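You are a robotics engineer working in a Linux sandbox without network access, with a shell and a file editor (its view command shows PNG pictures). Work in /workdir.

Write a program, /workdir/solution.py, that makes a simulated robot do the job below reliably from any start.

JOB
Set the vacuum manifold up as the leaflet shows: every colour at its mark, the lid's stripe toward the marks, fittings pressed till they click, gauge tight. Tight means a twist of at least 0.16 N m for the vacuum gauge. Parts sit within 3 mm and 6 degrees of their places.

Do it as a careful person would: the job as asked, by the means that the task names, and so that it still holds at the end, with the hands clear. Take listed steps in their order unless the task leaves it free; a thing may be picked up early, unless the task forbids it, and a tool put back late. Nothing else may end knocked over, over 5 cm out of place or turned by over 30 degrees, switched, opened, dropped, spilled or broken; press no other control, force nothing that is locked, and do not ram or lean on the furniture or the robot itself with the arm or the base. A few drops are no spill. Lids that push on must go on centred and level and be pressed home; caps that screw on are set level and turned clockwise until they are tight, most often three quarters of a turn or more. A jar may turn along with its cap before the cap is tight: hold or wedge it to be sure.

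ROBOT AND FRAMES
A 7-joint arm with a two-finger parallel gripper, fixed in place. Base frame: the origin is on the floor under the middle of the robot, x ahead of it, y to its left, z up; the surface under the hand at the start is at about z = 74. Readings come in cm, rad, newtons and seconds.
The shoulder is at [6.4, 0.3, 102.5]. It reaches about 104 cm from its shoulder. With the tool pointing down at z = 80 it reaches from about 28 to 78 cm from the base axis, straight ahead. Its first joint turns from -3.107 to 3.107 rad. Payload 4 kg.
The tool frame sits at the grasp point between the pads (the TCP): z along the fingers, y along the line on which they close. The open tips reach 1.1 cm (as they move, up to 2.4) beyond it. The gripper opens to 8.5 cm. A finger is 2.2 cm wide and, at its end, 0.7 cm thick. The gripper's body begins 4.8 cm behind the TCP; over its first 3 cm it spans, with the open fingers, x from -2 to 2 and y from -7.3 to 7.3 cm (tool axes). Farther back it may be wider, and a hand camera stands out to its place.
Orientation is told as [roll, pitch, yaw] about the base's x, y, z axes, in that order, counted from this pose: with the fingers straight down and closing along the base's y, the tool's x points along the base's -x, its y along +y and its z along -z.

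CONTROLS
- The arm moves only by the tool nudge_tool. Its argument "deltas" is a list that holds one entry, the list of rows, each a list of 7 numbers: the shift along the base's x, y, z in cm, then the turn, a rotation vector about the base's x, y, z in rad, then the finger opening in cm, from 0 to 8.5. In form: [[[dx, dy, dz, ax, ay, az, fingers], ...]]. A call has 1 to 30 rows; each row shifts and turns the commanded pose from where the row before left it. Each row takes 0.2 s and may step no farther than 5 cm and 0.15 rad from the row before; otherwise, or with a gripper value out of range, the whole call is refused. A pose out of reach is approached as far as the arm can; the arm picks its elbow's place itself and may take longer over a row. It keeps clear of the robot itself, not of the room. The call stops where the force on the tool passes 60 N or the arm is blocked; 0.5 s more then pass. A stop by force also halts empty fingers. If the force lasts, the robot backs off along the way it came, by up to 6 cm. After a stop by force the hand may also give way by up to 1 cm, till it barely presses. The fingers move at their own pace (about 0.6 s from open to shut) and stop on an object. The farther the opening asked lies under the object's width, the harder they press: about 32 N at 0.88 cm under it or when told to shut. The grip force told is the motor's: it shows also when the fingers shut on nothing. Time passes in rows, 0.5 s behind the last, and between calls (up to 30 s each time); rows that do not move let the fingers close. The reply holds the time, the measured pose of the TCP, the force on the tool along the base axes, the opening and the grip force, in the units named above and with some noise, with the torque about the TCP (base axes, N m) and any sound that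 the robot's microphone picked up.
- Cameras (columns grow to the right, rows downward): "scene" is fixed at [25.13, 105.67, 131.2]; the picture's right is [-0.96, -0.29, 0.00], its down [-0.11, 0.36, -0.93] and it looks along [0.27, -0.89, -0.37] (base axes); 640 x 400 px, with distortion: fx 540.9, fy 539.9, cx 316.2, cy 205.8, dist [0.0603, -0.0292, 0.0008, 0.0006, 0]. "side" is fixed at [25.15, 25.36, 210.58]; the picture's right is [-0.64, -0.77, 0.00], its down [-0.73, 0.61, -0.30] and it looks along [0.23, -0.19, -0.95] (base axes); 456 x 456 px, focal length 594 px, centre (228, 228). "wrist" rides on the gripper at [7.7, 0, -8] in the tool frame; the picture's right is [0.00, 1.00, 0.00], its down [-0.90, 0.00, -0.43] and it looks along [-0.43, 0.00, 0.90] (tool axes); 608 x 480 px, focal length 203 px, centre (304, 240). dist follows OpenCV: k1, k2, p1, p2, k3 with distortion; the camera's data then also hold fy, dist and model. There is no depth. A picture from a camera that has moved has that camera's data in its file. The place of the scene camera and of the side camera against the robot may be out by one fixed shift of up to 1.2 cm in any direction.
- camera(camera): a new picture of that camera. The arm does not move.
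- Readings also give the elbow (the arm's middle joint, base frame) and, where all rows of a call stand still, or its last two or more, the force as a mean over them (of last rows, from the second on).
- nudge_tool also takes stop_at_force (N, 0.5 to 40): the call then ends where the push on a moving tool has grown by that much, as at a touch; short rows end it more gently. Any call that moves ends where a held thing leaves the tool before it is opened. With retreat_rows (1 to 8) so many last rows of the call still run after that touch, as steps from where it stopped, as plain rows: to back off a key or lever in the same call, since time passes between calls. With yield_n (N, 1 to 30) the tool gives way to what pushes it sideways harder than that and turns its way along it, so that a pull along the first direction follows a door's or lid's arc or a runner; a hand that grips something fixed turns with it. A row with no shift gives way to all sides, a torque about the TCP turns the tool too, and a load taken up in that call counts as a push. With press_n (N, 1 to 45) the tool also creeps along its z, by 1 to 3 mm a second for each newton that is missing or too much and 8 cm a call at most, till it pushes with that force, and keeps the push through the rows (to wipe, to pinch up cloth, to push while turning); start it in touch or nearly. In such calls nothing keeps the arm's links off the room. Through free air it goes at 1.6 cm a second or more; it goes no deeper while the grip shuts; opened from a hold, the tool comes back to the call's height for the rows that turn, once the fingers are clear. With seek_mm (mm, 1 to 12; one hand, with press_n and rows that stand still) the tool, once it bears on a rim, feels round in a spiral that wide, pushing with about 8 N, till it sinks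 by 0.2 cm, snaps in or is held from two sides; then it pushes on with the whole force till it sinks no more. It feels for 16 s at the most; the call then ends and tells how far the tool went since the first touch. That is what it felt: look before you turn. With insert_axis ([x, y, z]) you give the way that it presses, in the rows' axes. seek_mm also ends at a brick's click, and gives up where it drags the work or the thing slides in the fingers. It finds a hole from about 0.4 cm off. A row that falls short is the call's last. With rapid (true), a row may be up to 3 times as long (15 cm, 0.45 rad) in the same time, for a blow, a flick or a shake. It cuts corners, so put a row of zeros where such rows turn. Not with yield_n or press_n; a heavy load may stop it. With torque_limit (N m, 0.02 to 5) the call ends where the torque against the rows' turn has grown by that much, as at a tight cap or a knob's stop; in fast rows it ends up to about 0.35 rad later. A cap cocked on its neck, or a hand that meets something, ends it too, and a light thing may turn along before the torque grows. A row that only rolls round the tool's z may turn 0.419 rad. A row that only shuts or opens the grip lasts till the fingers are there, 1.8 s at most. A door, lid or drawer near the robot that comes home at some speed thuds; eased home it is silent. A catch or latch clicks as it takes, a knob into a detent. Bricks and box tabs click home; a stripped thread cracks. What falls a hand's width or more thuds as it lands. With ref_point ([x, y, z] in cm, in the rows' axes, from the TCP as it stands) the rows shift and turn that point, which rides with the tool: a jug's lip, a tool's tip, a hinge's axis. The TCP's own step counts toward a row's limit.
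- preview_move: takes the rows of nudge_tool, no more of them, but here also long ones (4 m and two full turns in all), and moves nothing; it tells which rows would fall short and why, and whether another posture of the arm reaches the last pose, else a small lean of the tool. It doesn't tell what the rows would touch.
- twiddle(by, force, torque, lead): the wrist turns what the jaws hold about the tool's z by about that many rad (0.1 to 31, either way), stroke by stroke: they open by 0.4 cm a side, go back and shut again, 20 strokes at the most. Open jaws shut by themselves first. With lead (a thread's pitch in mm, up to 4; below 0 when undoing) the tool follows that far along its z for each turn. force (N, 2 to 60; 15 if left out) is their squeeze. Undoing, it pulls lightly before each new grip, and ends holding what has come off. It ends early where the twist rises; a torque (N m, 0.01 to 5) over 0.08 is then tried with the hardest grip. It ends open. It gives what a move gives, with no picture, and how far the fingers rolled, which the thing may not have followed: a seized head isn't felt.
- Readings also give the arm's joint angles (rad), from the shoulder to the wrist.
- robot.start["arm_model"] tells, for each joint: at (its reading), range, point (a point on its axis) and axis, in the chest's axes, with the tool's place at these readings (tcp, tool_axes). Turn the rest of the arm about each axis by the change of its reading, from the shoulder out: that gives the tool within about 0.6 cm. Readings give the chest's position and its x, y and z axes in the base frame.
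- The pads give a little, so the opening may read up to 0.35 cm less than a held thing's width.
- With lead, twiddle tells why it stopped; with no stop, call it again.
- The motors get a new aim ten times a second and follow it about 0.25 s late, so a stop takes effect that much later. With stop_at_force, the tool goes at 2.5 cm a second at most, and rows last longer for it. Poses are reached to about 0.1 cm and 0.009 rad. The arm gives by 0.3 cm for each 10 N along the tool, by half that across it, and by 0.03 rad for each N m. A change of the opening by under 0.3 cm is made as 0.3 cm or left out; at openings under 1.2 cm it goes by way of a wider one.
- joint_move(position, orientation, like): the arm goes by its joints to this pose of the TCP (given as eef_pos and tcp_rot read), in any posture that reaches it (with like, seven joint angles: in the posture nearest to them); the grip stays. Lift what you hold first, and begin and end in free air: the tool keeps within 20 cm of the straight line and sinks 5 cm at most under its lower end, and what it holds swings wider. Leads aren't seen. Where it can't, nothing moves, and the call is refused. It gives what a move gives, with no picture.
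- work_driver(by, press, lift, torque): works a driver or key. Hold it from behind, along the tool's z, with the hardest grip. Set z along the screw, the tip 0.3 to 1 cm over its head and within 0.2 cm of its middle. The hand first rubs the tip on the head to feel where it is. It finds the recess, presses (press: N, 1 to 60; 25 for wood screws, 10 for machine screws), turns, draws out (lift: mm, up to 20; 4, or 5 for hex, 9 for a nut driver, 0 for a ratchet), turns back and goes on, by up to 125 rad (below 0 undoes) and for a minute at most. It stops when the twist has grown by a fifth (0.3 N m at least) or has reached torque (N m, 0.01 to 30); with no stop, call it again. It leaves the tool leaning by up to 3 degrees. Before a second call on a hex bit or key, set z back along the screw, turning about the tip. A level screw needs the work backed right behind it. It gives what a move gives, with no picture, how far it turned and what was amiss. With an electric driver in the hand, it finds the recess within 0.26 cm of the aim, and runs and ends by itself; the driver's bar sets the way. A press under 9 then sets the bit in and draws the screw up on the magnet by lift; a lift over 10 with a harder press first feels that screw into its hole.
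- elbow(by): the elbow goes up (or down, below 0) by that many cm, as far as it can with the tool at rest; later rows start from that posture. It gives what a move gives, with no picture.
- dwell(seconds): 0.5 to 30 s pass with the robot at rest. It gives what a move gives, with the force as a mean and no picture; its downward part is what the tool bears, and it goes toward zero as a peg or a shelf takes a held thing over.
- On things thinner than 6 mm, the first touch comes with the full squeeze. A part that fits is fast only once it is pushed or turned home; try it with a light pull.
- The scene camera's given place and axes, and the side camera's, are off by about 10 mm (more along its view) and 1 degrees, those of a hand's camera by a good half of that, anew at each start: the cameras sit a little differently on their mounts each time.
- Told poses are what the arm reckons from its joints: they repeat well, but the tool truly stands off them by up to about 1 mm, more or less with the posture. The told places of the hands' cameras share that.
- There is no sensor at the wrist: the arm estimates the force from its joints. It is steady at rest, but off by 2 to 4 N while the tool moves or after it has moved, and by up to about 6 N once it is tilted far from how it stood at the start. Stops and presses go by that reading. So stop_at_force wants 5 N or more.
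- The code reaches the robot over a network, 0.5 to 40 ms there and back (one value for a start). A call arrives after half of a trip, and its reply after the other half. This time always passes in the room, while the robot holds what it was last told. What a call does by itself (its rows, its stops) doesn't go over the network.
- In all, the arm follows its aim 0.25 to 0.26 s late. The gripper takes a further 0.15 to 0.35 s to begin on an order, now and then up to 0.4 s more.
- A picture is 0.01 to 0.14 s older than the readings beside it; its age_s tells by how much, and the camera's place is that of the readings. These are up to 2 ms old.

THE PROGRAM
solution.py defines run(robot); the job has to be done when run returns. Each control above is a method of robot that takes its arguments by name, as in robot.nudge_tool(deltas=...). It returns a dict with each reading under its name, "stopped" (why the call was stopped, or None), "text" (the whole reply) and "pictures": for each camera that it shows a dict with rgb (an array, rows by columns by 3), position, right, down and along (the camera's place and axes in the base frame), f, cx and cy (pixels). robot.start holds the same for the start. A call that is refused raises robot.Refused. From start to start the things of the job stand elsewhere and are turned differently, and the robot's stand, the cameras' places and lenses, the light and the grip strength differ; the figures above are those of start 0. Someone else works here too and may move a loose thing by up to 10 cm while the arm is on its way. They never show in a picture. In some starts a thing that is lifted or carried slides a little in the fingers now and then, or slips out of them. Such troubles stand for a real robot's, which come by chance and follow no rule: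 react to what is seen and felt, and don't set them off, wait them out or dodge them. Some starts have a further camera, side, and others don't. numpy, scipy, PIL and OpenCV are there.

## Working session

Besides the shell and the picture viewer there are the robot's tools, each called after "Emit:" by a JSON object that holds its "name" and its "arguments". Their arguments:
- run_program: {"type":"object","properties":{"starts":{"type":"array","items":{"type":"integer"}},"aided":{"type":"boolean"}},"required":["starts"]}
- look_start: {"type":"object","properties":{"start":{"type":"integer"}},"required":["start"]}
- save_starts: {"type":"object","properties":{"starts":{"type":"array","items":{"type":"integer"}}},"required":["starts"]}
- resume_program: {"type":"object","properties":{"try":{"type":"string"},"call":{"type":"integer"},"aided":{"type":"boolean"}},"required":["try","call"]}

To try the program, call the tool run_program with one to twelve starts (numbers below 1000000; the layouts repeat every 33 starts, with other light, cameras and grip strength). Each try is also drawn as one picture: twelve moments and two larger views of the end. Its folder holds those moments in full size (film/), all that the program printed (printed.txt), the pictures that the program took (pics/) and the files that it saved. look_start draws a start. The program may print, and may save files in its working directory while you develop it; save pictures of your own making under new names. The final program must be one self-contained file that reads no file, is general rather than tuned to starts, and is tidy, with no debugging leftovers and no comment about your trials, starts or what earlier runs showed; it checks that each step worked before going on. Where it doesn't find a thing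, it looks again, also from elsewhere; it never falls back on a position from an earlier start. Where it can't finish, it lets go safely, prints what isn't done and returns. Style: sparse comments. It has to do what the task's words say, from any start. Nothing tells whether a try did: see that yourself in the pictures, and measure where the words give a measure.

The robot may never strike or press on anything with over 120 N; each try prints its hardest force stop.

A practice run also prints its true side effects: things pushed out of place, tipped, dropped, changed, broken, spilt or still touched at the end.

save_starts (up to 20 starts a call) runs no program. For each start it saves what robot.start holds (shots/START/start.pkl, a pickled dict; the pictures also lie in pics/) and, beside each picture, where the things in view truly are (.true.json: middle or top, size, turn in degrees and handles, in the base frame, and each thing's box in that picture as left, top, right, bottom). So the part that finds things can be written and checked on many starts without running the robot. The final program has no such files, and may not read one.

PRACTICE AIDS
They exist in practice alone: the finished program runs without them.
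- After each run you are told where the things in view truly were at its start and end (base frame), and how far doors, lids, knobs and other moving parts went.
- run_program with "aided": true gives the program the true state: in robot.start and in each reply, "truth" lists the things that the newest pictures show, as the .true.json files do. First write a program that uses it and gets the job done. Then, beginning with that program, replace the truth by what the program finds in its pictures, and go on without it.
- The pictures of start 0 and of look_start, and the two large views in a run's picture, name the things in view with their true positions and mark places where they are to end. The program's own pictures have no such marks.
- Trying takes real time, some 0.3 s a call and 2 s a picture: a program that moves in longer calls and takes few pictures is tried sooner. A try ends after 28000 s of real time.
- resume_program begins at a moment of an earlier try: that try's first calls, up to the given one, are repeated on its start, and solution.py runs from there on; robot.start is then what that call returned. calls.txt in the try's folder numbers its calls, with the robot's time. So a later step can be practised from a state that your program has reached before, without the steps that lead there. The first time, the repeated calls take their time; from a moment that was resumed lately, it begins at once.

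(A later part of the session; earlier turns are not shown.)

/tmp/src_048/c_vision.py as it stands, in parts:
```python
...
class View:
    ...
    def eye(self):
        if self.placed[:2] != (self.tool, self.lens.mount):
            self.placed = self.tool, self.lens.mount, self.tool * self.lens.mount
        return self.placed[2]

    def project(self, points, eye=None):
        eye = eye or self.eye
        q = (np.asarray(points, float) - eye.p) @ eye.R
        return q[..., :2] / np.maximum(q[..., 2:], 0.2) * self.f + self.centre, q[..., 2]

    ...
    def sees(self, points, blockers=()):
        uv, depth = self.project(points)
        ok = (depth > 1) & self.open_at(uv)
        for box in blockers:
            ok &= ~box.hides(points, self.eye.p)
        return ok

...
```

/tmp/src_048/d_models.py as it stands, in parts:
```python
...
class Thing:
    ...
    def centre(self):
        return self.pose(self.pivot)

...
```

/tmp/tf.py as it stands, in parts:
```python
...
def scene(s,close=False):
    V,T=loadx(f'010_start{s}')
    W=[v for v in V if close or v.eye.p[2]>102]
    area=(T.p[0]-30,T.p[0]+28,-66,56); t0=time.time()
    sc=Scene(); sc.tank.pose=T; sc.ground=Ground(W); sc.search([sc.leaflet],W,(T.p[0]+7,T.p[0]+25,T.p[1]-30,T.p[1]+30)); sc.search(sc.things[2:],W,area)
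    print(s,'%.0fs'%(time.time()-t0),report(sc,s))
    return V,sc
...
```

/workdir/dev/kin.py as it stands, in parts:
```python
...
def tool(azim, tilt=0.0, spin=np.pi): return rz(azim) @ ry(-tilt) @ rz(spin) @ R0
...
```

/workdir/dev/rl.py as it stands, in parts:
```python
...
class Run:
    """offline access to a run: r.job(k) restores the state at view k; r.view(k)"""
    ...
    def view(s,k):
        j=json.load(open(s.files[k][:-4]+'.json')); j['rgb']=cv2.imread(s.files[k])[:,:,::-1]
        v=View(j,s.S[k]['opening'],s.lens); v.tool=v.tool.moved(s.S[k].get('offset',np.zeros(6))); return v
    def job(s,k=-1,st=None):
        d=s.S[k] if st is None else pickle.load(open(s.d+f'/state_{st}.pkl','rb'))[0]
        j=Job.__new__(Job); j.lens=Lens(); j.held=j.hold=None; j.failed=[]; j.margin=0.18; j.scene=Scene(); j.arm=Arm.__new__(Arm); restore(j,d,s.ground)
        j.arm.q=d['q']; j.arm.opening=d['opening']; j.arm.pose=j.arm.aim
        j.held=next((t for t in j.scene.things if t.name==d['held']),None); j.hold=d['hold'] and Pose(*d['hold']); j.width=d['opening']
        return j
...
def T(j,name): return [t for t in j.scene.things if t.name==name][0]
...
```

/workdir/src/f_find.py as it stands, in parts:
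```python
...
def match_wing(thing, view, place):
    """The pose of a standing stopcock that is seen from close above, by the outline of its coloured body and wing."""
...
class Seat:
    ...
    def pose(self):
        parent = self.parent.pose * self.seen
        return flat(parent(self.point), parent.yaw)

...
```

```bash
cd /workdir; cat src/f_find.py
```

```text
# ---------------------------------------------------------------- finding things

def blobs(view, kind, least=6):
    """Picture centres and areas of the patches of one kind of surface."""
    mask = ((view.share(kind) > 127) & (view.free > 0)).astype(np.uint8)
    _, _, stats, centres = cv2.connectedComponentsWithStats(mask)
    keep = np.nonzero(stats[1:, 4] >= least)[0] + 1
    return centres[keep], stats[keep, 4]


def find_tank(views):
    guesses = []
    for view in views:
        spots = {c: view.on_plane(blobs(view, c)[0], TABLE + MARK_Z) for c in COLOURS}
        x = dict(zip(ORDER, PLACES))
        for a, b in combinations(COLOURS, 2):
            for p in spots[a]:
                for q in spots[b][np.abs(np.linalg.norm(spots[b] - p, axis=1) / (x[b] - x[a]) - 1) < 0.12]:
                    pose = flat((p + q) / 2, heading(q - p)) * Pose((-(x[a] + x[b]) / 2, -MARK_Y, -MARK_Z))
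                    miss = [np.linalg.norm(spots[c] - pose((x[c], MARK_Y, MARK_Z)), axis=1).min(initial=1.0) for c in COLOURS]
                    guesses.append((sum(miss), pose, view))
    fits = [fit_flat(MARKS, pose, [view], reaches=(5, 3, 2)) for _, pose, view in sorted(guesses, key=lambda g: g[0])[:6]]
    best = max(fits, key=lambda f: f.score * min(f.count, 100), default=None)
    return best.pose if best and best.score > 0.35 else None


def calibrate(lens, tank, views):
    """Refines the camera's place on the tool, and the tank's pose, from views of the marks; the tool may stand a little off in each.
    Gives that pose, and whether the views agree."""
    for _ in range(3):
        seen = {}
        for view in views:
            own = fit_flat(MARKS, tank, [view], rise=0.5, spin=0.05, reaches=(12, 8, 5, 3, 2))
            points, uv, normal, owner = outline(MARKS, own.pose, view)
            if own.score > 0.4 and len(uv) > 40:
                offset, strength = find_edges(MARKS, view, uv, normal, owner, 2.5)
                k = strength > 0.5
                seen[view] = points[k], (uv + normal * offset[:, None])[k], normal[k], np.array([mark.centre for mark in MARKS])[owner[k]]
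        sigma = np.r_[0.7, 0.7, 0.9, [0.012] * 3, 9, 9, 1, 0.05, 0.05, [0.05] * 3 * len(seen)]

        def solve(x):
            return MOUNT * Pose(x[:3], turn(x[3:6])), tank.moved(np.r_[x[6:8], 0, 0, 0, x[8]])

        def misses(x):
            mount, pose = solve(x)
            for (view, (points, uv, normal, middle)), slip in zip(seen.items(), x[11:].reshape(-1, 3)):
                points = middle + (points - middle) * (1 + x[9], 1 + x[10], 1)
                yield ((view.project(pose(points), view.tool * mount + slip)[0] - uv) * normal).sum(1)

        def residuals(x):
            miss = np.concatenate([[], *misses(x)])
            return np.r_[x / sigma, miss * np.sqrt(2 / (1 + np.hypot(1, 2 * miss)))]

        x = least_squares(residuals, 0 * sigma, x_scale=sigma.clip(max=1)).x
        agreed = all(np.abs(miss).mean() < 0.8 for miss in misses(x)) and np.abs(x[11:]).max(initial=0) < 0.3
        errors = np.array([np.abs(miss).mean() for miss in misses(x)])  #DBG
        lens.mount, tank = solve(x)
        for view in views:
            view.draw_gripper()
    log('calibrated', len(seen), agreed, tank.p, "%.2f" % np.degrees(tank.yaw), lens.mount.p, np.degrees(x[3:6]), errors, np.linalg.norm(x[11:].reshape(-1, 3), axis=1))  #DBG
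    return tank, agreed and len(seen) >= np.clip(len(views) - 1, 3, 5)


def consensus(views, kind, points, blur=0.0, least=1, blockers=()):
    """How well the views that see each point agree on a kind of surface there; nan where too few see it."""
    total, count = np.zeros(points.shape[:-1]), np.zeros(points.shape[:-1])
    for view in views:
        image = view.share(kind)
        if blur:
            image = cv2.GaussianBlur(image, (0, 0), blur * view.f / max(view.eye.p[2] - TABLE - 2, 8))
        seen = view.sees(points, blockers)
        total += look_up(image, view.project(points)[0]) * seen / 255
        count += seen
    return np.where(count >= least, total / np.maximum(count, 1), np.nan)


class Ground:
    """The table top as the views show it: how far it extends, and where it is bare."""

    def __init__(self, views):
        cells = lattice(np.arange(20.0, 112), np.arange(-90.0, 85), [TABLE])[:, :, 0]
        bare = (np.nan_to_num(consensus(views, "table", cells)) > 0.55).astype(np.uint8)
        _, labels, stats, _ = cv2.connectedComponentsWithStats(cv2.morphologyEx(bare, cv2.MORPH_OPEN, np.ones((3, 3), np.uint8)))
        self.bare = cells[(labels > 0) & (stats[labels, 4] > 0.1 * stats[1:, 4].max())]
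        self.edges = ConvexHull(self.bare[:, :2]).equations

    def margin(self, points):
        return -(points[..., :2] @ self.edges[:, :2].T + self.edges[:, 2]).max(-1)


def sweep(thing, views, area, ground, blockers=()):
    """The best few places for a large flat thing within an area (x0, x1, y0, y1)."""
    cells = lattice(np.arange(area[0] - 14, area[1] + 14, 0.5), np.arange(area[2] - 14, area[3] + 14, 0.5), [TABLE])[:, :, 0]
    on_table = ground.margin(cells) > -1.5
    maps = {(kind, z): np.where(on_table, np.nan_to_num(consensus(views, kind, cells + z * Z, blockers=blockers), nan=0.25), kind == "table").astype(np.float32)
            for kind, z in {probe[:2] for probe in thing.probes}}
    best = []
    for yaw in deg(np.arange(-thing.facing, thing.facing, 5)):
        score = 0
        for kind, z, weight, points in thing.probes:
            offsets = np.round(points @ turn(Z * yaw)[:2, :2].T * 2).astype(int)
            r = np.abs(offsets).max()
            kernel = np.zeros((2 * r + 1, 2 * r + 1), np.float32)
            np.add.at(kernel, tuple((offsets + r).T), weight / len(points))
            score = score + cv2.filter2D(maps[kind, z], -1, kernel, borderType=cv2.BORDER_CONSTANT)
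        score = np.where(on_table & (cells[..., 0] > area[0]), score, -9)
        at = np.unravel_index(score.argmax(), score.shape)
        best.append((score[at], flat(cells[at] + thing.floor * Z, yaw)))
    return [pose for _, pose in sorted(best, key=lambda b: -b[0])[:6]]


def unexplained(view, kind, solids, ground, fronts=()):
    """The view's patches of one kind, without the room beyond the table and without the given solids, except where `fronts` cover these."""
    rows, columns = view.free.shape
    pixels = lattice(np.arange(1.5, rows, 4), np.arange(1.5, columns, 4))[..., ::-1]
    mask = cv2.resize(((ground.margin(view.on_plane(pixels, TABLE)) > 0) | (kind in HUES)).astype(np.uint8), (columns, rows))
    for solid in [*solids, *fronts]:
        uv, depth = view.project(solid.pose(corners(-solid.half - 0.25, solid.half + 0.25)))
        if depth.max() > 1:
            cv2.fillConvexPoly(mask, cv2.convexHull(np.clip(uv, -3e4, 3e4).astype(np.int32)), int(solid in fronts))
    rest = copy(view)
    rest.free = view.free * mask
    rest.maps = {kind: view.share(kind) * rest.free}
    return rest


def seeds(views, kind, area, ground, taken, blockers, blur, count):
    """Points in space where the views agree on a patch of one kind of surface."""
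    step, height = (0.6, 9.5 if kind in HUES else 6.5) if area[3] - area[2] > 45 else (0.45, 21)
    points = lattice(np.arange(area[0], area[1], step), np.arange(area[2], area[3], step), TABLE + np.arange(0.6, height, step)).reshape(-1, 3)
    points = points[(ground.margin(points) > -1.5) & (np.hypot(points[:, 0], points[:, 1]) < REACH)]
    points = points[np.nan_to_num(consensus(views, kind, points, blur, 2)) > 0.12]
    for solid in taken:
        points = points[solid.distance(points) > 0.15]
    score = np.nan_to_num(consensus(views, kind, points, blur, 2, blockers))
    if kind not in HUES:
        score -= np.nan_to_num(consensus(views, kind, points, 3 * blur, 2, blockers)) * 0.7
    score *= 1 - 1 / np.maximum(sum(view.sees(points, blockers) for view in views), 1)
    out = []
    while len(out) < count and score.max(initial=0) > 0.08:
        out.append(points[score.argmax()])
        score[np.linalg.norm((points - out[-1]) * (1, 1, 0.5), axis=1) < 1.2 + blur] = 0
    return out


def best_views(views, point, blockers=(), count=3):
    """The nearest views that see a point."""
    views = sorted((v for v in views if v.sees(point[None], blockers)[0]), key=lambda v: np.linalg.norm(v.eye.p - point))
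    return views[:count]


def in_the_way(blockers, views, point, radius):
    around = point + np.r_[corners([-radius] * 3, [radius] * 3) * 0.7, np.eye(3) * radius, -np.eye(3) * radius, [(0, 0, 0)]]
    return [box for box in blockers if any(box.hides(around, view.eye.p).any() for view in views) or box.distance(point) < radius]


def fit_lying(thing, pose, views, shift=0.6, **more):
    middle = pose(thing.pivot)
    return fit(thing.model, lambda x: flat(middle + (*x[:2], 0), x[2]) * Pose(-middle) * pose * flat((0, 0, 0), x[3]), [shift, shift, 0.3, thing.spin], views, **more)


def refine(thing, pose, views, blockers=(), reaches=(4, 3, 2, 1.5)):
    if isinstance(thing, (PartsTray, LidTray, Tank)):
        return fit_flat(thing.model, pose, views, reaches=reaches, blockers=blockers, play=0.5)

    def fitted(start, steps, **more):
        return fit_free(thing.model, start, views, thing.pivot, spin=thing.spin, reaches=steps, blockers=blockers, **more)

    loose = dict(play=1.2) if isinstance(thing, Lid) else {}
    result = fitted(pose, reaches, **loose)
    if len(reaches) < 3:
        return result
    if thing.keys:
        loose = dict(shift=1e-3, play=1.5)
        result = fitted(result.pose, (3, 2, 1.5), **loose)
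    if between(result.pose.R[:, 2], Z) < 0.06:
        plumb = thing.plumb(result.pose)
        floors = [z for z in (TABLE, TABLE + TRAY_TOP) if abs(plumb.p[2] - z) < 0.35 and not thing.keys]
        if floors:
            plumb = fit_flat(thing.model, plumb + (floors[0] - plumb.p[2]) * Z, views, rise=0.02, reaches=reaches[-3:], blockers=blockers, **loose)
        else:
            plumb = fitted(plumb, reaches[-3:], tilt=1e-4, **loose)
        result = plumb if plumb.score > 0.87 * result.score else result
    elif thing.keys and abs(result.pose.R[2, 2]) < 0.55:
        middle = result.pose(thing.pivot)
        laid = thing.laid(result.pose, TABLE + TRAY_TOP * (middle[2] > TABLE + thing.radius + 0.6))
        if abs(laid(thing.pivot)[2] - middle[2]) < 0.5:
            lying = fit_lying(thing, laid, views, reaches=(5, 3, 2), blockers=blockers)
            lying = fit_lying(thing, lying.pose, views, 1e-3, reaches=(3, 2, 1.5), blockers=blockers, play=1.5)
            result = lying if lying.score > (0.88 + 0.25 * between(laid.R[:, 2], result.pose.R[:, 2])) * result.score else result
    if thing.keys:
        result.like = likeness(thing, result.pose.p[None], result.pose.R[None, :, 2], views, blockers, 0.05)[0]  #DBG
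        result.score = np.sqrt(result.edges * ramp(likeness(thing, result.pose.p[None], result.pose.R[None, :, 2], views, blockers, 0.05)[0], 0.6, 0.95))
    return result


def along_row(thing, result, views, blockers=()):
    """A fit of the lid or rack, or a better one a few holes farther along."""
    others = [refine(thing, result.pose * Pose((3.3 * k, 0, 0)), views, blockers, (5, 3, 2, 1.5)) for k in (-2, -1, 1, 2)]
    return max([result] + others, key=merit)


def merit(result):
    return result.score * min(1, result.count / 50) if result.pose.p[2] > TABLE - 1 else 0


def likeness(thing, origins, axes, views, blockers, doubt=1.0):
    """For many poses of a round thing, how well its colours are seen on it and are absent beside it."""
    total, weight = np.zeros(len(origins)), 1e-6
    for view in views:
        ray = view.eye.p - origins - thing.pivot[2] * axes
        side = np.cross(axes, ray)
        angle = np.round(np.arctan2(np.linalg.norm(side, axis=1), (axes * ray).sum(1)) / SIGHT_ANGLES[1]).astype(int)
        side /= np.linalg.norm(side, axis=1, keepdims=True) + 1e-9
        frames = np.stack([np.cross(side, axes), side, axes], 1)
        for kind, wanted, local, weights in thing.samples:
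            points = origins[:, None] + local @ frames
            seen = view.sees(points, blockers) * weights[angle]
            share = view.match(kind, view.project(points)[0])
            unseen = doubt * (weights[angle] - seen + 0.15 * weights.max(0)).sum(1)
            total = total + (seen * np.where(wanted, share, 1 - share)).sum(1) + 0.62 * unseen
            weight = weight + seen.sum(1) + unseen
    return total / weight


def guess_at(thing, seed, key, views, blockers):
    """Likely poses of a round thing that has its point `key` near the seed, with their likeness."""
    axes = np.array([level(yaw) * np.cos(deg(pitch)) + Z * np.sin(deg(pitch)) for pitch in thing.pitches
                     for yaw in np.arange(0, 2 * PI, PI / 12 if abs(pitch) < 90 else 7)])
    middles = np.tile(seed, (len(axes), 1))
    rng = np.random.default_rng(0)
    for spread, keep, brood in ((1.0, 16, 12), (0.7, 10, 30), (0.35, 6, 30)):
        middles, axes = np.repeat(middles, brood, 0), np.repeat(axes, brood, 0)
        shake = rng.normal(size=(2, len(axes), 3)) * spread * (np.arange(len(axes)) % brood > 0)[:, None]
        middles, axes = middles + 0.3 * shake[0], axes + 0.12 * shake[1]
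        axes /= np.linalg.norm(axes, axis=1, keepdims=True)
        origins = middles - key[2] * axes
        score = likeness(thing, origins, axes, views, blockers) - (np.minimum(origins[:, 2], middles[:, 2] - thing.radius / 2) < TABLE - 0.2)
        chosen = []
        while len(chosen) < keep:
            chosen.append((score.max(), score.argmax()))
            score = np.where(axes @ axes[chosen[-1][1]] > np.cos(0.3), score - 1, score)
        middles, axes = middles[[k for _, k in chosen]], axes[[k for _, k in chosen]]
    guesses = [(s, Pose(m - key[2] * a, align(Z, a + 1e-6 * X))) for (s, _), m, a in zip(chosen, middles, axes)]
    standing = [(s, pose) for s, pose in guesses[3:] if pose.R[2, 2] > 0.95 and s > guesses[0][0] - 0.06]
    return [(s, pose) for s, pose in guesses[:3] if s > guesses[0][0] - 0.04] + standing[:1]


def fit_at(thing, seed, key, views, blockers, poses=None):
    """The best fit of a small thing that has its point `key` near the seed."""
    views = best_views(views, seed + 0.4 * Z, blockers, 4)
    if len(views) < 2:
        return Fit(Pose(), 0, 0)
    blockers = in_the_way(blockers, views, seed, thing.length * 0.7)
    poses = poses or [pose for _, pose in guess_at(thing, seed, key, views, blockers)]
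    rolls = [Pose(R=turn(Z * a)) for a in np.arange(0, 6.2, PI / 3 if thing.spin > 0.1 else 7)]
    rough = [refine(thing, pose * roll, views[:3], blockers, (5, 3)) for pose in poses for roll in rolls]
    return max((refine(thing, f.pose, views[:3], blockers, (4, 3, 2, 1.5)) for f in sorted(rough, key=merit)[-2:]), key=merit)


def match_wing(thing, view, place):
    """The pose of a standing stopcock that is seen from close above, by the outline of its coloured body and wing."""
    middle = place + thing.pivot
    centre = view.project(middle)[0]
    rgb, free, share = (cv2.warpAffine(image, np.c_[4 * np.eye(2), 128 - 4 * centre], (256, 256), flags=cv2.INTER_CUBIC)
                        for image in (view.rgb, view.free.astype(np.float32), view.share(thing.colour)))
    grey = rgb.mean(2, keepdims=True)
    chroma = (rgb - grey) / (grey + 0.05)
    chroma -= np.median(chroma, (0, 1))
    tint = np.average(chroma[88:-88, 88:-88].reshape(-1, 3), 0, share[88:-88, 88:-88].ravel() + 1e-3)
    image = np.clip((chroma @ tint - np.linalg.norm(np.cross(chroma, tint), axis=2)) / (tint @ tint), 0, 1).astype(np.float32)

    def match(yaw):
        drawing = np.zeros((192, 192), np.float32)
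        for shape in (thing.model[k] for k in (1, 3, 2)):
            uv = (view.project(flat(place, yaw)(shape.points))[0] - centre) * 4 + 96
            cv2.fillConvexPoly(drawing, cv2.convexHull(np.int32(np.round(uv * 16))), float(shape.kind == thing.colour), shift=4)
        drawing = cv2.GaussianBlur(drawing, (0, 0), 3.5) * free[32:-32, 32:-32]
        _, score, _, at = cv2.minMaxLoc(cv2.matchTemplate(image, drawing, cv2.TM_CCOEFF_NORMED))
        return score, yaw, *at

    rough = max(map(match, deg(np.arange(0, 360, 10))))[1]
    fine = np.array([match(rough + a) for a in deg(np.arange(-10, 11))])
    score, yaw, *at = np.average(fine, 0, np.exp((fine[:, 0] - fine[:, 0].max()) / 0.002))
    return Fit(flat(view.on_plane(centre + (np.array(at) - 32) / 4, middle[2]) - thing.pivot, yaw), score, 100)


def band_vote(tube, pose, views):
    """How clearly the best side views show a standing tube's colour at this pose."""
    votes = [0.0]
    for view in views:
        ray = unit(pose.inv()(view.eye.p) - tube.pivot)
        points = pose([0.75 * level(heading(ray) + a) + z * Z for a in (-0.7, 0, 0.7) for z in (5.5, 6.2, 6.9)])
        if ray[2] < 0.97 and view.sees(points).all():
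            votes.append(float(view.match(tube.colour, view.project(points)[0]).mean()))
    return np.mean(sorted(votes)[-max(2, len(votes) // 2):])


class Port:
    """Where a narrow hole in a round boss may lie, judged by taps that bear on its rim, sink into it or slide off its outer edge."""

    spots = lattice(*[np.linspace(-1.2, 1.2, 61)] * 2, [0])[:, :, 0]

    def __init__(self, sight):
        self.expected = (4 + (self.spots @ sight / 0.14) ** 2 + (self.spots @ np.cross(Z, sight) / 0.09) ** 2) ** -3
        self.touches, self.testing = [], False

    def sinks(self, point):
        """For each place of the hole, the chances that a tap at the point sinks into it, and beside its boss."""
        distance = np.linalg.norm((self.spots - point)[..., :2], axis=2)
        return 0.95 * ramp(distance, 0.16, 0.03), 0.95 * ramp(distance, 0.58, 0.76)

    def next_tap(self, touch):
        """The best point for the next tap, or None if this touch is in the hole."""
        def spread(chance, kernel):
            return cv2.filter2D(chance, -1, kernel - kernel[0, 0], borderType=cv2.BORDER_CONSTANT) + kernel[0, 0]

        def entropy(p):
            return -p * np.log(p) - (1 - p) * np.log(1 - p)

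        def best(value):
            return self.spots.reshape(-1, 3)[value.argmax()]

        self.touches.append(touch)
        rim, chance = np.median([t[2] for t in self.touches if t[2] > LUER - 0.22] or [LUER - 0.15]), self.expected
        for touch in self.touches:
            (inside, outside), sunk = self.sinks(touch), touch[2] < rim - 0.33
            chance = chance * (0.01 + inside + outside if sunk else 0.99 - inside - outside)
            chance /= chance.sum()
        odds = sunk * (touch[2] > -0.33) * (chance * inside).sum() / (chance * outside).sum()
        if odds > 30:
            return None
        hit, fall = self.sinks(0)
        self.testing = odds > 1 and not self.testing
        if self.testing:
            return touch + 0.3 * unit((touch - best(spread(chance * outside, hit))) * (1, 1, 0))
        if len(self.touches) < 5 or spread(chance, hit).max() > 0.3:
            return best(spread(chance, hit))
        return best(entropy(spread(chance, 0.02 + hit + fall)) - spread(chance, entropy(0.02 + hit + fall)))


class Target:
    """Poses to set a thing at, the height to come in at, and how far short of them it may be let go."""

    def __init__(self, poses, above=4.0, spare=0.0):
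        self.poses, self.above, self.spare = poses, above, spare


class Seat:
    """A place on a parent thing: the point where a thing's origin ends, and how deep it sinks to get there."""

    def __init__(self, parent, point, depth, yaws=deg(np.arange(0, 360, 15)), spare=0.0):
        self.parent, self.point, self.depth, self.yaws, self.spare = parent, point, depth, yaws, spare
        self.seen = Pose()  # the parent as seen from just over the seat, in its own frame

    @property
    def ready(self):
        return self.parent.done or not self.parent.seat

    @property
    def pose(self):
        parent = self.parent.pose * self.seen
        return flat(parent(self.point), parent.yaw)

    def target(self):
        return Target([self.pose * flat((0, 0, 0), yaw) for yaw in self.yaws], self.depth + 1.6, self.spare)

    def holds(self, thing, pose):
        if not self.ready:
            return False
        off = pose(thing.pivot) - self.pose(thing.pivot)
        turned = len(self.yaws) < 3 and np.abs(wrap(pose.yaw - self.pose.yaw - np.array(self.yaws))).min() > 0.06
        return pose.R[2, 2] > 0.93 and np.hypot(*off[:2]) < 0.5 and -0.9 < off[2] < 0.45 and not turned


class Scene:
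    """All the things of the job and where they were last seen."""

    def __init__(self):
        self.tank, self.leaflet, self.parts_tray, self.lid_tray = Tank("tank"), Leaflet("leaflet"), PartsTray("parts tray"), LidTray("lid tray")
        self.gauge, self.rack, self.lid, self.plug = Gauge("gauge"), Rack("rack"), Lid("lid"), Plug("plug")
        self.tubes, self.stopcocks, self.columns = ([kind(c) for c in COLOURS] for kind in (Tube, Stopcock, Column))
        self.things = [self.tank, self.leaflet, self.parts_tray, self.lid, self.rack, self.lid_tray, self.gauge, *self.tubes, *self.columns, *self.stopcocks, self.plug]
        self.ground = None
        x = dict(zip(ORDER, PLACES))
        self.gauge.seat = Seat(self.tank, GAUGE_PORT - 0.5 * Z, 0.5)
        self.rack.seat = Seat(self.tank, (0, 0, TANK_FLOOR), RIM_Z - TANK_FLOOR, (0, PI))
        self.lid.seat = Seat(self.tank, (0, 0, RIM_Z - LIP), LIP, (0,))
        for tube in self.tubes:
            tube.seat = Seat(self.rack, (x[tube.colour], 0, 0.35), RACK_TOP - 0.35, spare=1.6)
        for fitting in self.stopcocks + [self.plug]:
            fitting.seat = Seat(self.lid, (x[fitting.colour], 0, PORT_TOP - LUER), LUER)
        for column, stopcock in zip(self.columns, self.stopcocks):
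            column.seat = Seat(stopcock, (0, 0, stopcock.length - LUER), LUER)
        self.steps = [[self.gauge], [self.rack], self.tubes, [self.lid], self.stopcocks + [self.plug], self.columns[:]]

    @property
    def lying(self):
        return [t for t in self.things if t.keys and t.pose and not t.upright]

    def solids(self, *without):
        return [solid for t in self.things if (t.pose or t.last) and t not in without for solid in t.solids(t.pose or t.last)]

    def blockers(self, *without):
        return [solid for t in self.things if t.pose and t not in without for solid in t.opaque(t.pose)]

    def obstacles(self, *without):
        return Obstacles(self.solids(*without))

    def place(self, thing, pose):
        """Gives a thing a new pose; what is mounted on it goes along."""
        for other in self.things:
            if other.rides_on(thing) and other is not thing:
                other.pose = pose * (thing.pose.inv() * other.pose)
        thing.pose = pose

    def join(self, stopcock, column):
        """Makes one thing, to go in with the stopcocks, of a stopcock and the column that is fast in it."""
        pair = Pair(stopcock)
        pair.pose = flat(column.pose.p, stopcock.pose.yaw)
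        pair.seat = Seat(self.lid, stopcock.seat.point - pair.below.p, LUER, (-PI / 2,))
        self.columns.append(pair)
        for things in (self.things, *self.steps):
            things[:] = [pair if t is stopcock else t for t in things if t is not column]

    def give_way(self, thing):
        """Corrects a tray's pose by as much as a thing that lies beside one of its bars seems to sink into it."""
        for tray in (t for t in (self.parts_tray, self.lid_tray) if t.pose and thing in self.lying):
            depth = -Obstacles(tray.opaque(tray.pose), -99).gap(thing.body)
            for pose in (tray.pose * Pose(depth * way) for way in (X, -X, Y, -Y) if 0.03 < depth < 0.55):
                if Obstacles(tray.opaque(pose), -99).gap(thing.body) > -0.03:
                    tray.pose = pose
                    break

    def refit(self, thing, views, reaches=(4, 3, 2, 1.5)):
        blockers = in_the_way(self.blockers(thing), views, thing.centre, thing.length * 0.7) if thing.keys else self.blockers(thing)
        return refine(thing, thing.pose, views, blockers, reaches)

    def credible(self, thing, result, without=(), keen=0.0):
        """Whether a fit is good, and for a small thing: whether it rests on something without sinking into it."""
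        placed = (thing.keys or thing is self.lid) and thing.seat.holds(thing, result.pose) or thing in self.columns and self.slotted(thing, result.pose)
        good = merit(result) > thing.least - max(keen, 0.12 * bool(placed))
        if not good or not thing.keys:
            return good
        others = self.obstacles(thing, *without)
        axis = result.pose(np.outer(np.linspace(0, 1, 11), Z) * thing.length)
        return others.gap(axis[6:10]) > 0.3 and others.gap(axis, 4) < thing.radius + 0.8

    def search(self, things, views, area, keen=0.0):
        """Looks for things within an area (x0, x1, y0, y1). Sets the poses of those it finds, and gives the others."""
        missing = list(things)

        def take(thing, result):
            if thing in missing and self.credible(thing, result, missing, keen):
                thing.pose = result.pose
                missing.remove(thing)

        for thing in [t for t in things if not t.keys]:
            covers = [s for t in (self.lid, self.rack) if t.pose and t not in missing and thing is self.lid_tray for s in t.opaque(t.pose)]
            poses = sweep(thing, views, area, self.ground, covers) + ([thing.seat.pose] if thing.seat else [])
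            fits = [refine(thing, pose, best_views(views, pose.p, count=4), covers, (8, 6, 4, 3, 2)) for pose in poses] if thing.model else [Fit(poses[0], 1, 100)]
            best = max(fits, key=merit)
            take(thing, along_row(thing, best, best_views(views, best.pose.p, count=4)) if thing in (self.lid, self.rack) else best)
        votes = [(band_vote(tube, slot, views), tube, slot) for tube in missing if tube in self.tubes for slot in self.slots(tube)]
        for vote, tube, slot in sorted(votes, key=lambda v: -v[0]):
            take(tube, Fit(slot, vote, 100))
        for kind, key_of in self.keyed(missing):
            wanted = [t for t in key_of if t in missing]
            taken, blockers = self.solids(*missing), self.blockers(*missing)
            if not wanted:
                continue
            alike = self.tank.flats(kind) + (blockers if kind not in HUES else [
                s for t in self.things if t.pose and t not in missing and (t.colour == kind or t is self.leaflet) for s in t.solids(t.pose)])
            fronts = [Box(self.lid.pose, (-10.5, -2.2, LID_TOP), (10.5, 2.2, PORT_TOP))] if self.lid.done and kind == "dark" else []
            rest = [unexplained(view, kind, alike, self.ground, fronts) for view in views]
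            spots = seeds(rest, kind, area, self.ground, taken, blockers, 0.5 * min(t.radius for t in wanted), 2 + len(wanted))
            fits = [[fit_at(t, seed, key_of[t], views, blockers) for seed in spots] +
                    [fit_at(t, pose(t.pivot), t.pivot, views, blockers, [pose]) for pose in self.expected(t, views, blockers)] for t in wanted]
            print("FITS", kind, [[(np.round(f.pose(t.pivot)).astype(int).tolist(), "%.2f %.2f %.2f" % (f.edges, f.like, merit(f))) for f in row if merit(f) > 0.3] for t, row in zip(wanted, fits)]) if "VERBOSE" in globals() else 0  #DBG
            choices = [[(t, f) for f in row if self.credible(t, f, missing, keen)] + [None] for t, row in zip(wanted, fits)]
            sets = [[c for c in choice if c] for choice in product(*choices)]
            apart = [s for s in sets if all(np.linalg.norm(f.pose(key_of[t]) - g.pose(key_of[u])) > 1.2 for (t, f), (u, g) in combinations(s, 2))]
            for thing, result in max(apart, key=lambda s: sum(merit(f) - 0.25 + 0.08 * t.stays(f.pose) for t, f in s)):
                take(thing, result)
        return missing

    def slots(self, thing):
        """The poses in which a small thing can stand in the holes of its tray."""
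        tray = self.lid_tray if thing in (self.plug, self.gauge) else self.parts_tray
        return [tray.pose * Pose(point) for point in thing.slots if tray.pose]

    def slotted(self, thing, pose):
        return pose.R[2, 2] > 0.97 and any(np.linalg.norm(pose(thing.pivot) - slot(thing.pivot)) < 0.5 for slot in self.slots(thing))

    def expected(self, thing, views, blockers):
        """Those of a small thing's usual places at which the views show something like it."""
        poses = self.slots(thing) + [pose for pose in (thing.pose or thing.last, thing.seat.ready and thing.seat.pose) if pose]
        scores = [likeness(thing, pose.p[None], pose.R[None, :, 2], best_views(views, pose(thing.pivot), blockers), blockers, 0.05)[0] for pose in poses]
        return [pose for pose, score in zip(poses, scores) if score > 0.63 or score > 0.48 and score >= sorted(scores)[-2:][0]]

    def keyed(self, things):
        """The small things in groups that share a kind of surface to look for."""
        groups = {}
        for thing in things:
            for kind, key in thing.keys:
                groups.setdefault((kind, thing is self.gauge), {})[thing] = key
        return [(kind, group) for (kind, _), group in groups.items()]
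```

```bash
cd /workdir; cat dev/rl.py | head -70; sed -n 575,700p runs/048_start203/log.txt | grep -v "  look\|sight\|refit" | cut -c1-160 | head -70
```

```text
from lib import *
import json
exec(compile(open('/workdir/dev/z_dbg.py').read().split('_look =')[0].replace('def log(','def _log('),'dbg','exec'),globals())
np.set_printoptions(precision=2,suppress=True,linewidth=200)
def log(*a): print(*a)
import lib
class Run:
    """offline access to a run: r.job(k) restores the state at view k; r.view(k)"""
    def __init__(s,name):
        s.d=glob.glob(f'/workdir/runs/{name}')[0]; s.S=pickle.load(open(s.d+'/views.pkl','rb'))
        s.files=sorted(glob.glob(s.d+'/pics/*_wrist.png'),key=lambda f:int(os.path.basename(f).split('_')[0]))[-len(s.S):]
        st=sorted(glob.glob(s.d+'/state_*.pkl')); s.ground=pickle.load(open(st[0],'rb'))[1] if st else None
        s.lens=Lens(); s.lens.mount=Pose(*s.S[-1]['mount']); s.lens.table=s.S[-1]['table']
        f=s.d+'/pics/000_wrist.png'
        if os.path.exists(f):
            j=json.load(open(f[:-4]+'.json')); j['rgb']=cv2.imread(f)[:,:,::-1]; L=Lens(); View(j,8.5,L)
            if L.burnt: s.lens.table,s.lens.burnt=L.table,True
    def view(s,k):
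        j=json.load(open(s.files[k][:-4]+'.json')); j['rgb']=cv2.imread(s.files[k])[:,:,::-1]
        v=View(j,s.S[k]['opening'],s.lens); v.tool=v.tool.moved(s.S[k].get('offset',np.zeros(6))); return v
    def job(s,k=-1,st=None):
        d=s.S[k] if st is None else pickle.load(open(s.d+f'/state_{st}.pkl','rb'))[0]
        j=Job.__new__(Job); j.lens=Lens(); j.held=j.hold=None; j.failed=[]; j.margin=0.18; j.scene=Scene(); j.arm=Arm.__new__(Arm); restore(j,d,s.ground)
        j.arm.q=d['q']; j.arm.opening=d['opening']; j.arm.pose=j.arm.aim
        j.held=next((t for t in j.scene.things if t.name==d['held']),None); j.hold=d['hold'] and Pose(*d['hold']); j.width=d['opening']
        return j
    def draw(s,k,centre=None,half=(130,100),zoom=2,st=None):
        v=s.view(k); j=s.job(k if st is None else st); it=[(t.model,v.tool*j.hold if t is j.held else t.pose) for t in j.scene.things if t.pose and t.model]
        if isinstance(centre,str): t=[t for t in j.scene.things if t.name==centre][0]; centre=v.tool(j.hold(t.pivot)) if t is j.held else t.centre
        if centre is None: centre=v.tool((0,0,2))
        im=draw(v,it,centre,half,zoom); cv2.putText(im,str(k),(4,18),0,0.6,(0,0,255),2); return im
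def T(j,name): return [t for t in j.scene.things if t.name==name][0]
if __name__=='__main__':
    # rl.py RUN cols zoom half centre|- views...
    r=Run(sys.argv[1]); z=float(sys.argv[3]); h=int(sys.argv[4]); c=None if sys.argv[5]=='-' else sys.argv[5]
    mont([r.draw(int(k.split(':')[0]),c,(h,int(h*.8)),z,int(k.split(':')[1]) if ':' in k else None) for k in sys.argv[6:]],int(sys.argv[2]),'/workdir/v/a.png')
 733  1330   at [63.07 -3.54 85.49] [-0. -0.  1.] yaw -98.5 seat [63.05 -3.43 85.49]
 737  1338   last look 0.83 34 aside 0.04, all 0.81 [-0.   -0.01 -0.  ]
 740  1341   at grip [ 0.03 -0.04  0.05] [-0.7 -1.  -0.8] None
 741  1342   shut 1.22 of 1.20 33.7 [-0.7 -1.  -0.8] None
 742  1344   push 15 {} {'stopped': None}
 742  1344   pressed 15 [ 0.15  0.01 -0.03] tilt [-0.2  0. ] F [-4.5  0.3 14. ]
 743  1346   HEARD snap
 743  1346   push 24 {} {'stopped': None, 'heard': 'snap'}
 743  1346   pressed 24 [ 0.13  0.05 -0.16] tilt [-0.6  0.1] F [-7.1 -0.8 24. ]
 744  1348   push 3 {} {'stopped': None}
 744  1348   eased [ 0.13  0.03 -0.16] tilt [-0.4  0.2] F [ 1.1 -1.1  2.8]
 748  1353 MARK plug True real 1584
 748  1353 purple stopcock trouble 0.8
 753  1359   at [48.06  1.75 74.61] [ 0.01 -1.   -0.  ] yaw 0.6 seat [65.56 -9.6  85.49]
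 753  1359   grip cost 0.90 open 2.25 lean 65 [-0.35  1.51  4.3 ] axis [-0.42 -0.   -0.91] tried 1
 757  1365   last look 0.75 81 aside 0.10, all 0.79 [-0.01  0.01  0.  ]
 760  1368   at grip [0.03 0.03 0.11] [-0.9  1.5 -1.6] None
 761  1370   shut 1.08 of 1.15 33.5 [-0.9  1.5 -1.7] None
 764  1372   hold firm 0.50 37 [ 0.11  0.    0.   -0.    0.    0.   -0.    0.   -0.   -0.12] slid 0.68 [ 0.09  0.01 -0.01  0.    0.06 -0.    0.    0.   -0.   -0
 766  1378   hold firm 0.53 39 [-0.    0.01 -0.   -0.    0.   -0.    0.01  0.   -0.   -0.06] slid 0.54 [-0.02  0.01 -0.   -0.    0.02 -0.   -0.    0.   -0.   -0
 766  1378   hover error [-0.21 -0.14 -1.15  0.    0.    0.  ]
 768  1379   hold firm 0.53 39 [-0.    0.   -0.    0.    0.   -0.   -0.    0.   -0.   -0.04] slid 0.55 [-0.02 -0.   -0.01  0.    0.02 -0.   -0.   -0.   -0.   -0
 768  1379   hover error [-0.01 -0.01  0.02  0.    0.    0.  ]
 770  1381   over [-0.03  0.03  1.21] tilt [ 0.1 -0.2] F [-0.5 -1.6 -0.5]
 771  1383   tap [ 0.03 -0.    0.77] tilt [-0.1  0.2] F [-1.3 -1.8  0.2] True
 774  1387   tap [-0.07 -0.07  0.76] tilt [ 0.1 -0.3] F [-0.2 -2.2  0.9] True
 777  1392   tap [-0.03  0.19  0.08] tilt [ 0.1 -0.3] F [-0.7 -2.1 -0.8] True
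 780  1397   tap [0.02 0.47 0.76] tilt [ 0.1 -0.3] F [-1.7 -2.5  0. ] True
 783  1402   tap [-0.08  0.2   0.09] tilt [ 0.1 -0.2] F [-1.  -2.4 -0.7] True
 787  1406 purple stopcock trouble 1.0
 793  1420   at [65.49 -9.67 85.61] [0. 0. 1.] yaw 78.6 seat [65.39 -9.78 85.49]
 798  1431   last look 0.53 59 aside 0.06, all 0.59 [ 0.    0.   -0.01]
 801  1434   at grip [-0.02  0.03 -0.02] [-1.5 -1.2  0.1] None
 802  1434   wing 79.3 (was 78.8) score 0.96 0 [ 0.08 -0.06 -4.78]
 805  1436   wing 79.7 (was 79.3) score 0.96 0 [-0.01 -0.   -4.86]
 808  1439   shut 1.04 of 1.15 33.5 [-1.3 -1.7 -1.5] None
 808  1439   turn 122.1 rel 22.3
 809  1443   turn 0.1 rel -99.7
 810  1445   push 15 {} {'stopped': None}
 810  1445   pressed 15 [0.   0.19 0.05] tilt [-0.3  0.1] F [-2.9  0.1 15.1]
 811  1447   HEARD snap
 811  1447   push 24 {} {'stopped': None, 'heard': 'snap'}
 811  1447   pressed 24 [-0.02  0.18 -0.07] tilt [-0.4  0.2] F [-6.5 -0.5 24. ]
 812  1449   push 3 {} {'stopped': None}
 812  1449   eased [-0.02  0.18 -0.06] tilt [-0.4  0. ] F [ 0.4 -0.1  3.1]
 816  1454 MARK purple stopcock True real 1693
 816  1454 red column trouble 0.2
 825  1472   at [58.39 33.97 75.37] [-0.03 -0.07  1.  ] yaw 74.9 seat [59.55  5.76 87.86]
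 825  1472   grip cost 0.00 open 3.00 lean 4 [0.   0.   7.84] axis [ 0.  0. -1.] tried 1
 829  1480   last look 0.91 89 aside 0.04, all 0.83 [-0.01 -0.   -0.  ]
 832  1484   at grip [-0.07 -0.02  0.01] [-1.2 -2.  -0.7] None
 833  1485   shut 1.87 of 1.90 34.1 [-1.1 -2.  -0.1] None
 836  1487   hold firm 0.60 108 [ 0.04  0.01  0.    0.   -0.01 -0.    0.    0.   -0.   -0.11] slid 0.62 [ 0.04  0.01 -0.    0.   -0.01 -0.    0.    0.   -0.   -
 838  1492   hold firm 0.74 108 [-0.   -0.   -0.    0.    0.   -0.    0.   -0.   -0.   -0.04] slid 0.74 [-0.   -0.   -0.01 -0.    0.   -0.    0.   -0.   -0.   -
 838  1492   hover error [ 0.09 -0.18 -1.03  0.   -0.   -0.  ]
 840  1493   hold firm 0.74 108 [-0.    0.   -0.    0.    0.   -0.    0.   -0.   -0.   -0.04] slid 0.74 [ 0.   -0.   -0.01  0.    0.   -0.    0.   -0.   -0.   -
 840  1493   hover error [-0.09 -0.04 -0.05 -0.    0.   -0.  ]
 842  1495   over [-0.01  0.03  1.2 ] tilt [-0. -0.] F [-1.3 -1.3 -0.3]
 843  1497   tap [-0.06  0.03  0.76] tilt [-0.3  0. ] F [-1.  -2.6  0.5] True
 846  1502   tap [0.1  0.02 0.1 ] tilt [-0.3  0. ] F [-1.8 -1.2  0.8] True
 849  1506   tap [ 0.44 -0.02  0.77] tilt [ 0.4 -0.3] F [-1.8 -1.8 -0.2] True
 852  1510   tap [-0.02  0.09  0.76] tilt [-0.3  0. ] F [-0.9 -0.4 -0.6] True
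 855  1515   tap [ 0.04 -0.02  0.1 ] tilt [0.2 0.2] F [-0.5 -2.7  0. ] True
 856  1517   HEARD snap
 856  1517   push 15 {} {'stopped': None, 'heard': 'snap'}
 856  1517   pressed 15 [-0.2   0.03 -0.05] tilt [-0.5  0.1] F [-3.5 -1.8 15.4]
 857  1519   push 3 {} {'stopped': None}
 857  1519   eased [-0.03  0.03 -0.05] tilt [-0.1  0.2] F [-1.  -1.   2.8]
 861  1524 MARK red column True real 1769
 861  1524 green column trouble 0.2
```

```bash
cd /workdir/dev; python3 - <<'E'
from rl import *
r=Run('048_start203')
ims=[]
for k in (144,145,146,147,148):
    v=r.view(k); j=r.job(k); t=T(j,'green stopcock')
    c=v.project(t.centre)[0]
    im=cv2.imread(r.files[k])
    im=cv2.warpAffine(im,np.c_[5*np.eye(2),200-5*c],(400,400),flags=cv2.INTER_CUBIC)
    res=match_wing(t,v,np.r_[t.pose.p[:2],85.55])
    print(k,np.degrees(res.pose.yaw),res.score,np.degrees(v.tool.yaw))
    ims.append(im)
cv2.imwrite('/workdir/v/a.png',np.hstack(ims))
for k in range(149,len(r.S)):
    v=r.view(k); j=r.job(k)
    out=[]
    for t in j.scene.stopcocks:
        if t.done and np.linalg.norm(v.eye.p-t.centre)<22 and v.sees(t.centre[None])[0]:
            res=match_wing(t,v,t.pose.p); out.append((t.colour,round(np.degrees(res.pose.yaw),1),round(res.score,2)))
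    print(k,out)
E
```

```text
144 113.45704311384738 0.9403213570708352 111.368916815897
145 112.44082588144222 0.9494462809783727 111.69565930397289
146 107.07861418150198 0.9663078621001473 67.2055023814823
147 -168.23713342981824 0.965268901913019 156.2081563533107
148 -167.85128125649115 0.9523716619645587 156.20100226486824
149 [('red', np.float64(-156.2), np.float64(0.93)), ('yellow', np.float64(-157.0), np.float64(0.94)), ('green', np.float64(150.3), np.float64(0.94)), ('blue', np.float64(-159.2), np.float64(0.95))]
150 []
151 []
152 [('red', np.float64(-139.4), np.float64(0.97))]
153 [('red', np.float64(-131.3), np.float64(0.97))]
154 [('yellow', np.float64(-155.1), np.float64(0.98)), ('green', np.float64(-162.6), np.float64(0.96)), ('blue', np.float64(-158.0), np.float64(0.96))]
155 [('yellow', np.float64(-154.5), np.float64(0.98)), ('green', np.float64(-162.4), np.float64(0.95)), ('blue', np.float64(-157.8), np.float64(0.95))]
156 [('yellow', np.float64(-159.2), np.float64(0.98)), ('green', np.float64(173.5), np.float64(0.93)), ('blue', np.float64(-169.9), np.float64(0.66))]
157 [('yellow', np.float64(-159.8), np.float64(0.89)), ('green', np.float64(173.0), np.float64(0.96)), ('blue', np.float64(-157.2), np.float64(0.98))]
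158 [('yellow', np.float64(-158.0), np.float64(0.94)), ('green', np.float64(-171.2), np.float64(0.94)), ('blue', np.float64(-160.1), np.float64(0.95))]
159 [('yellow', np.float64(-156.5), np.float64(0.98)), ('green', np.float64(139.1), np.float64(0.96)), ('blue', np.float64(-158.5), np.float64(0.95))]
160 [('yellow', np.float64(-156.4), np.float64(0.97)), ('green', np.float64(170.2), np.float64(0.96)), ('blue', np.float64(-149.8), np.float64(0.97))]
161 []
162 []
163 []
164 []
165 [('red', np.float64(-128.2), np.float64(0.55)), ('yellow', np.float64(-160.4), np.float64(0.75)), ('green', np.float64(-110.6), np.float64(0.93))]
166 [('red', np.float64(171.6), np.float64(0.61)), ('yellow', np.float64(-162.3), np.float64(0.8)), ('green', np.float64(-155.9), np.float64(0.94))]
167 []
168 []
169 []
170 []
171 [('red', np.float64(-155.9), np.float64(0.97))]
172 []
173 []
174 []
175 []
176 [('red', np.float64(173.2), np.float64(0.35)), ('yellow', np.float64(-157.0), np.float64(0.58)), ('green', np.float64(-167.7), np.float64(0.95))]
177 []
178 []
179 []
180 []
181 []
182 []
183 []
184 [('red', np.float64(-152.2), np.float64(0.96)), ('yellow', np.float64(115.3), np.float64(0.61)), ('green', np.float64(93.8), np.float64(0.53))]
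185 []
186 []
187 []
188 []
189 [('red', np.float64(-3.9), np.float64(0.35)), ('yellow', np.float64(-157.6), np.float64(0.8)), ('green', np.float64(-168.7), np.float64(0.97))]
190 []
191 []
192 []
193 []
194 [('red', np.float64(-128.0), np.float64(0.99))]
195 [('yellow', np.float64(-50.1), np.float64(0.25))]
196 []
197 [('red', np.float64(-69.9), np.float64(0.94))]
198 [('red', np.float64(-159.8), np.float64(0.98))]
199 [('green', np.float64(-66.6), np.float64(0.92)), ('blue', np.float64(-158.3), np.float64(0.9)), ('purple', np.float64(-158.4), np.float64(0.95))]
200 []
201 []
202 [('purple', np.float64(-162.6), np.float64(0.99))]
203 [('purple', np.float64(-162.6), np.float64(0.99))]
204 [('red', np.float64(-158.1), np.float64(0.98)), ('yellow', np.float64(-91.9), np.float64(0.94))]
205 [('red', np.float64(-119.5), np.float64(0.96)), ('yellow', np.float64(-100.4), np.float64(0.87))]
206 []
207 []
208 [('red', np.float64(-153.2), np.float64(0.98))]
209 [('red', np.float64(-153.3), np.float64(0.98))]
210 [('blue', np.float64(-159.5), np.float64(0.92)), ('purple', np.float64(-157.4), np.float64(0.96))]
```

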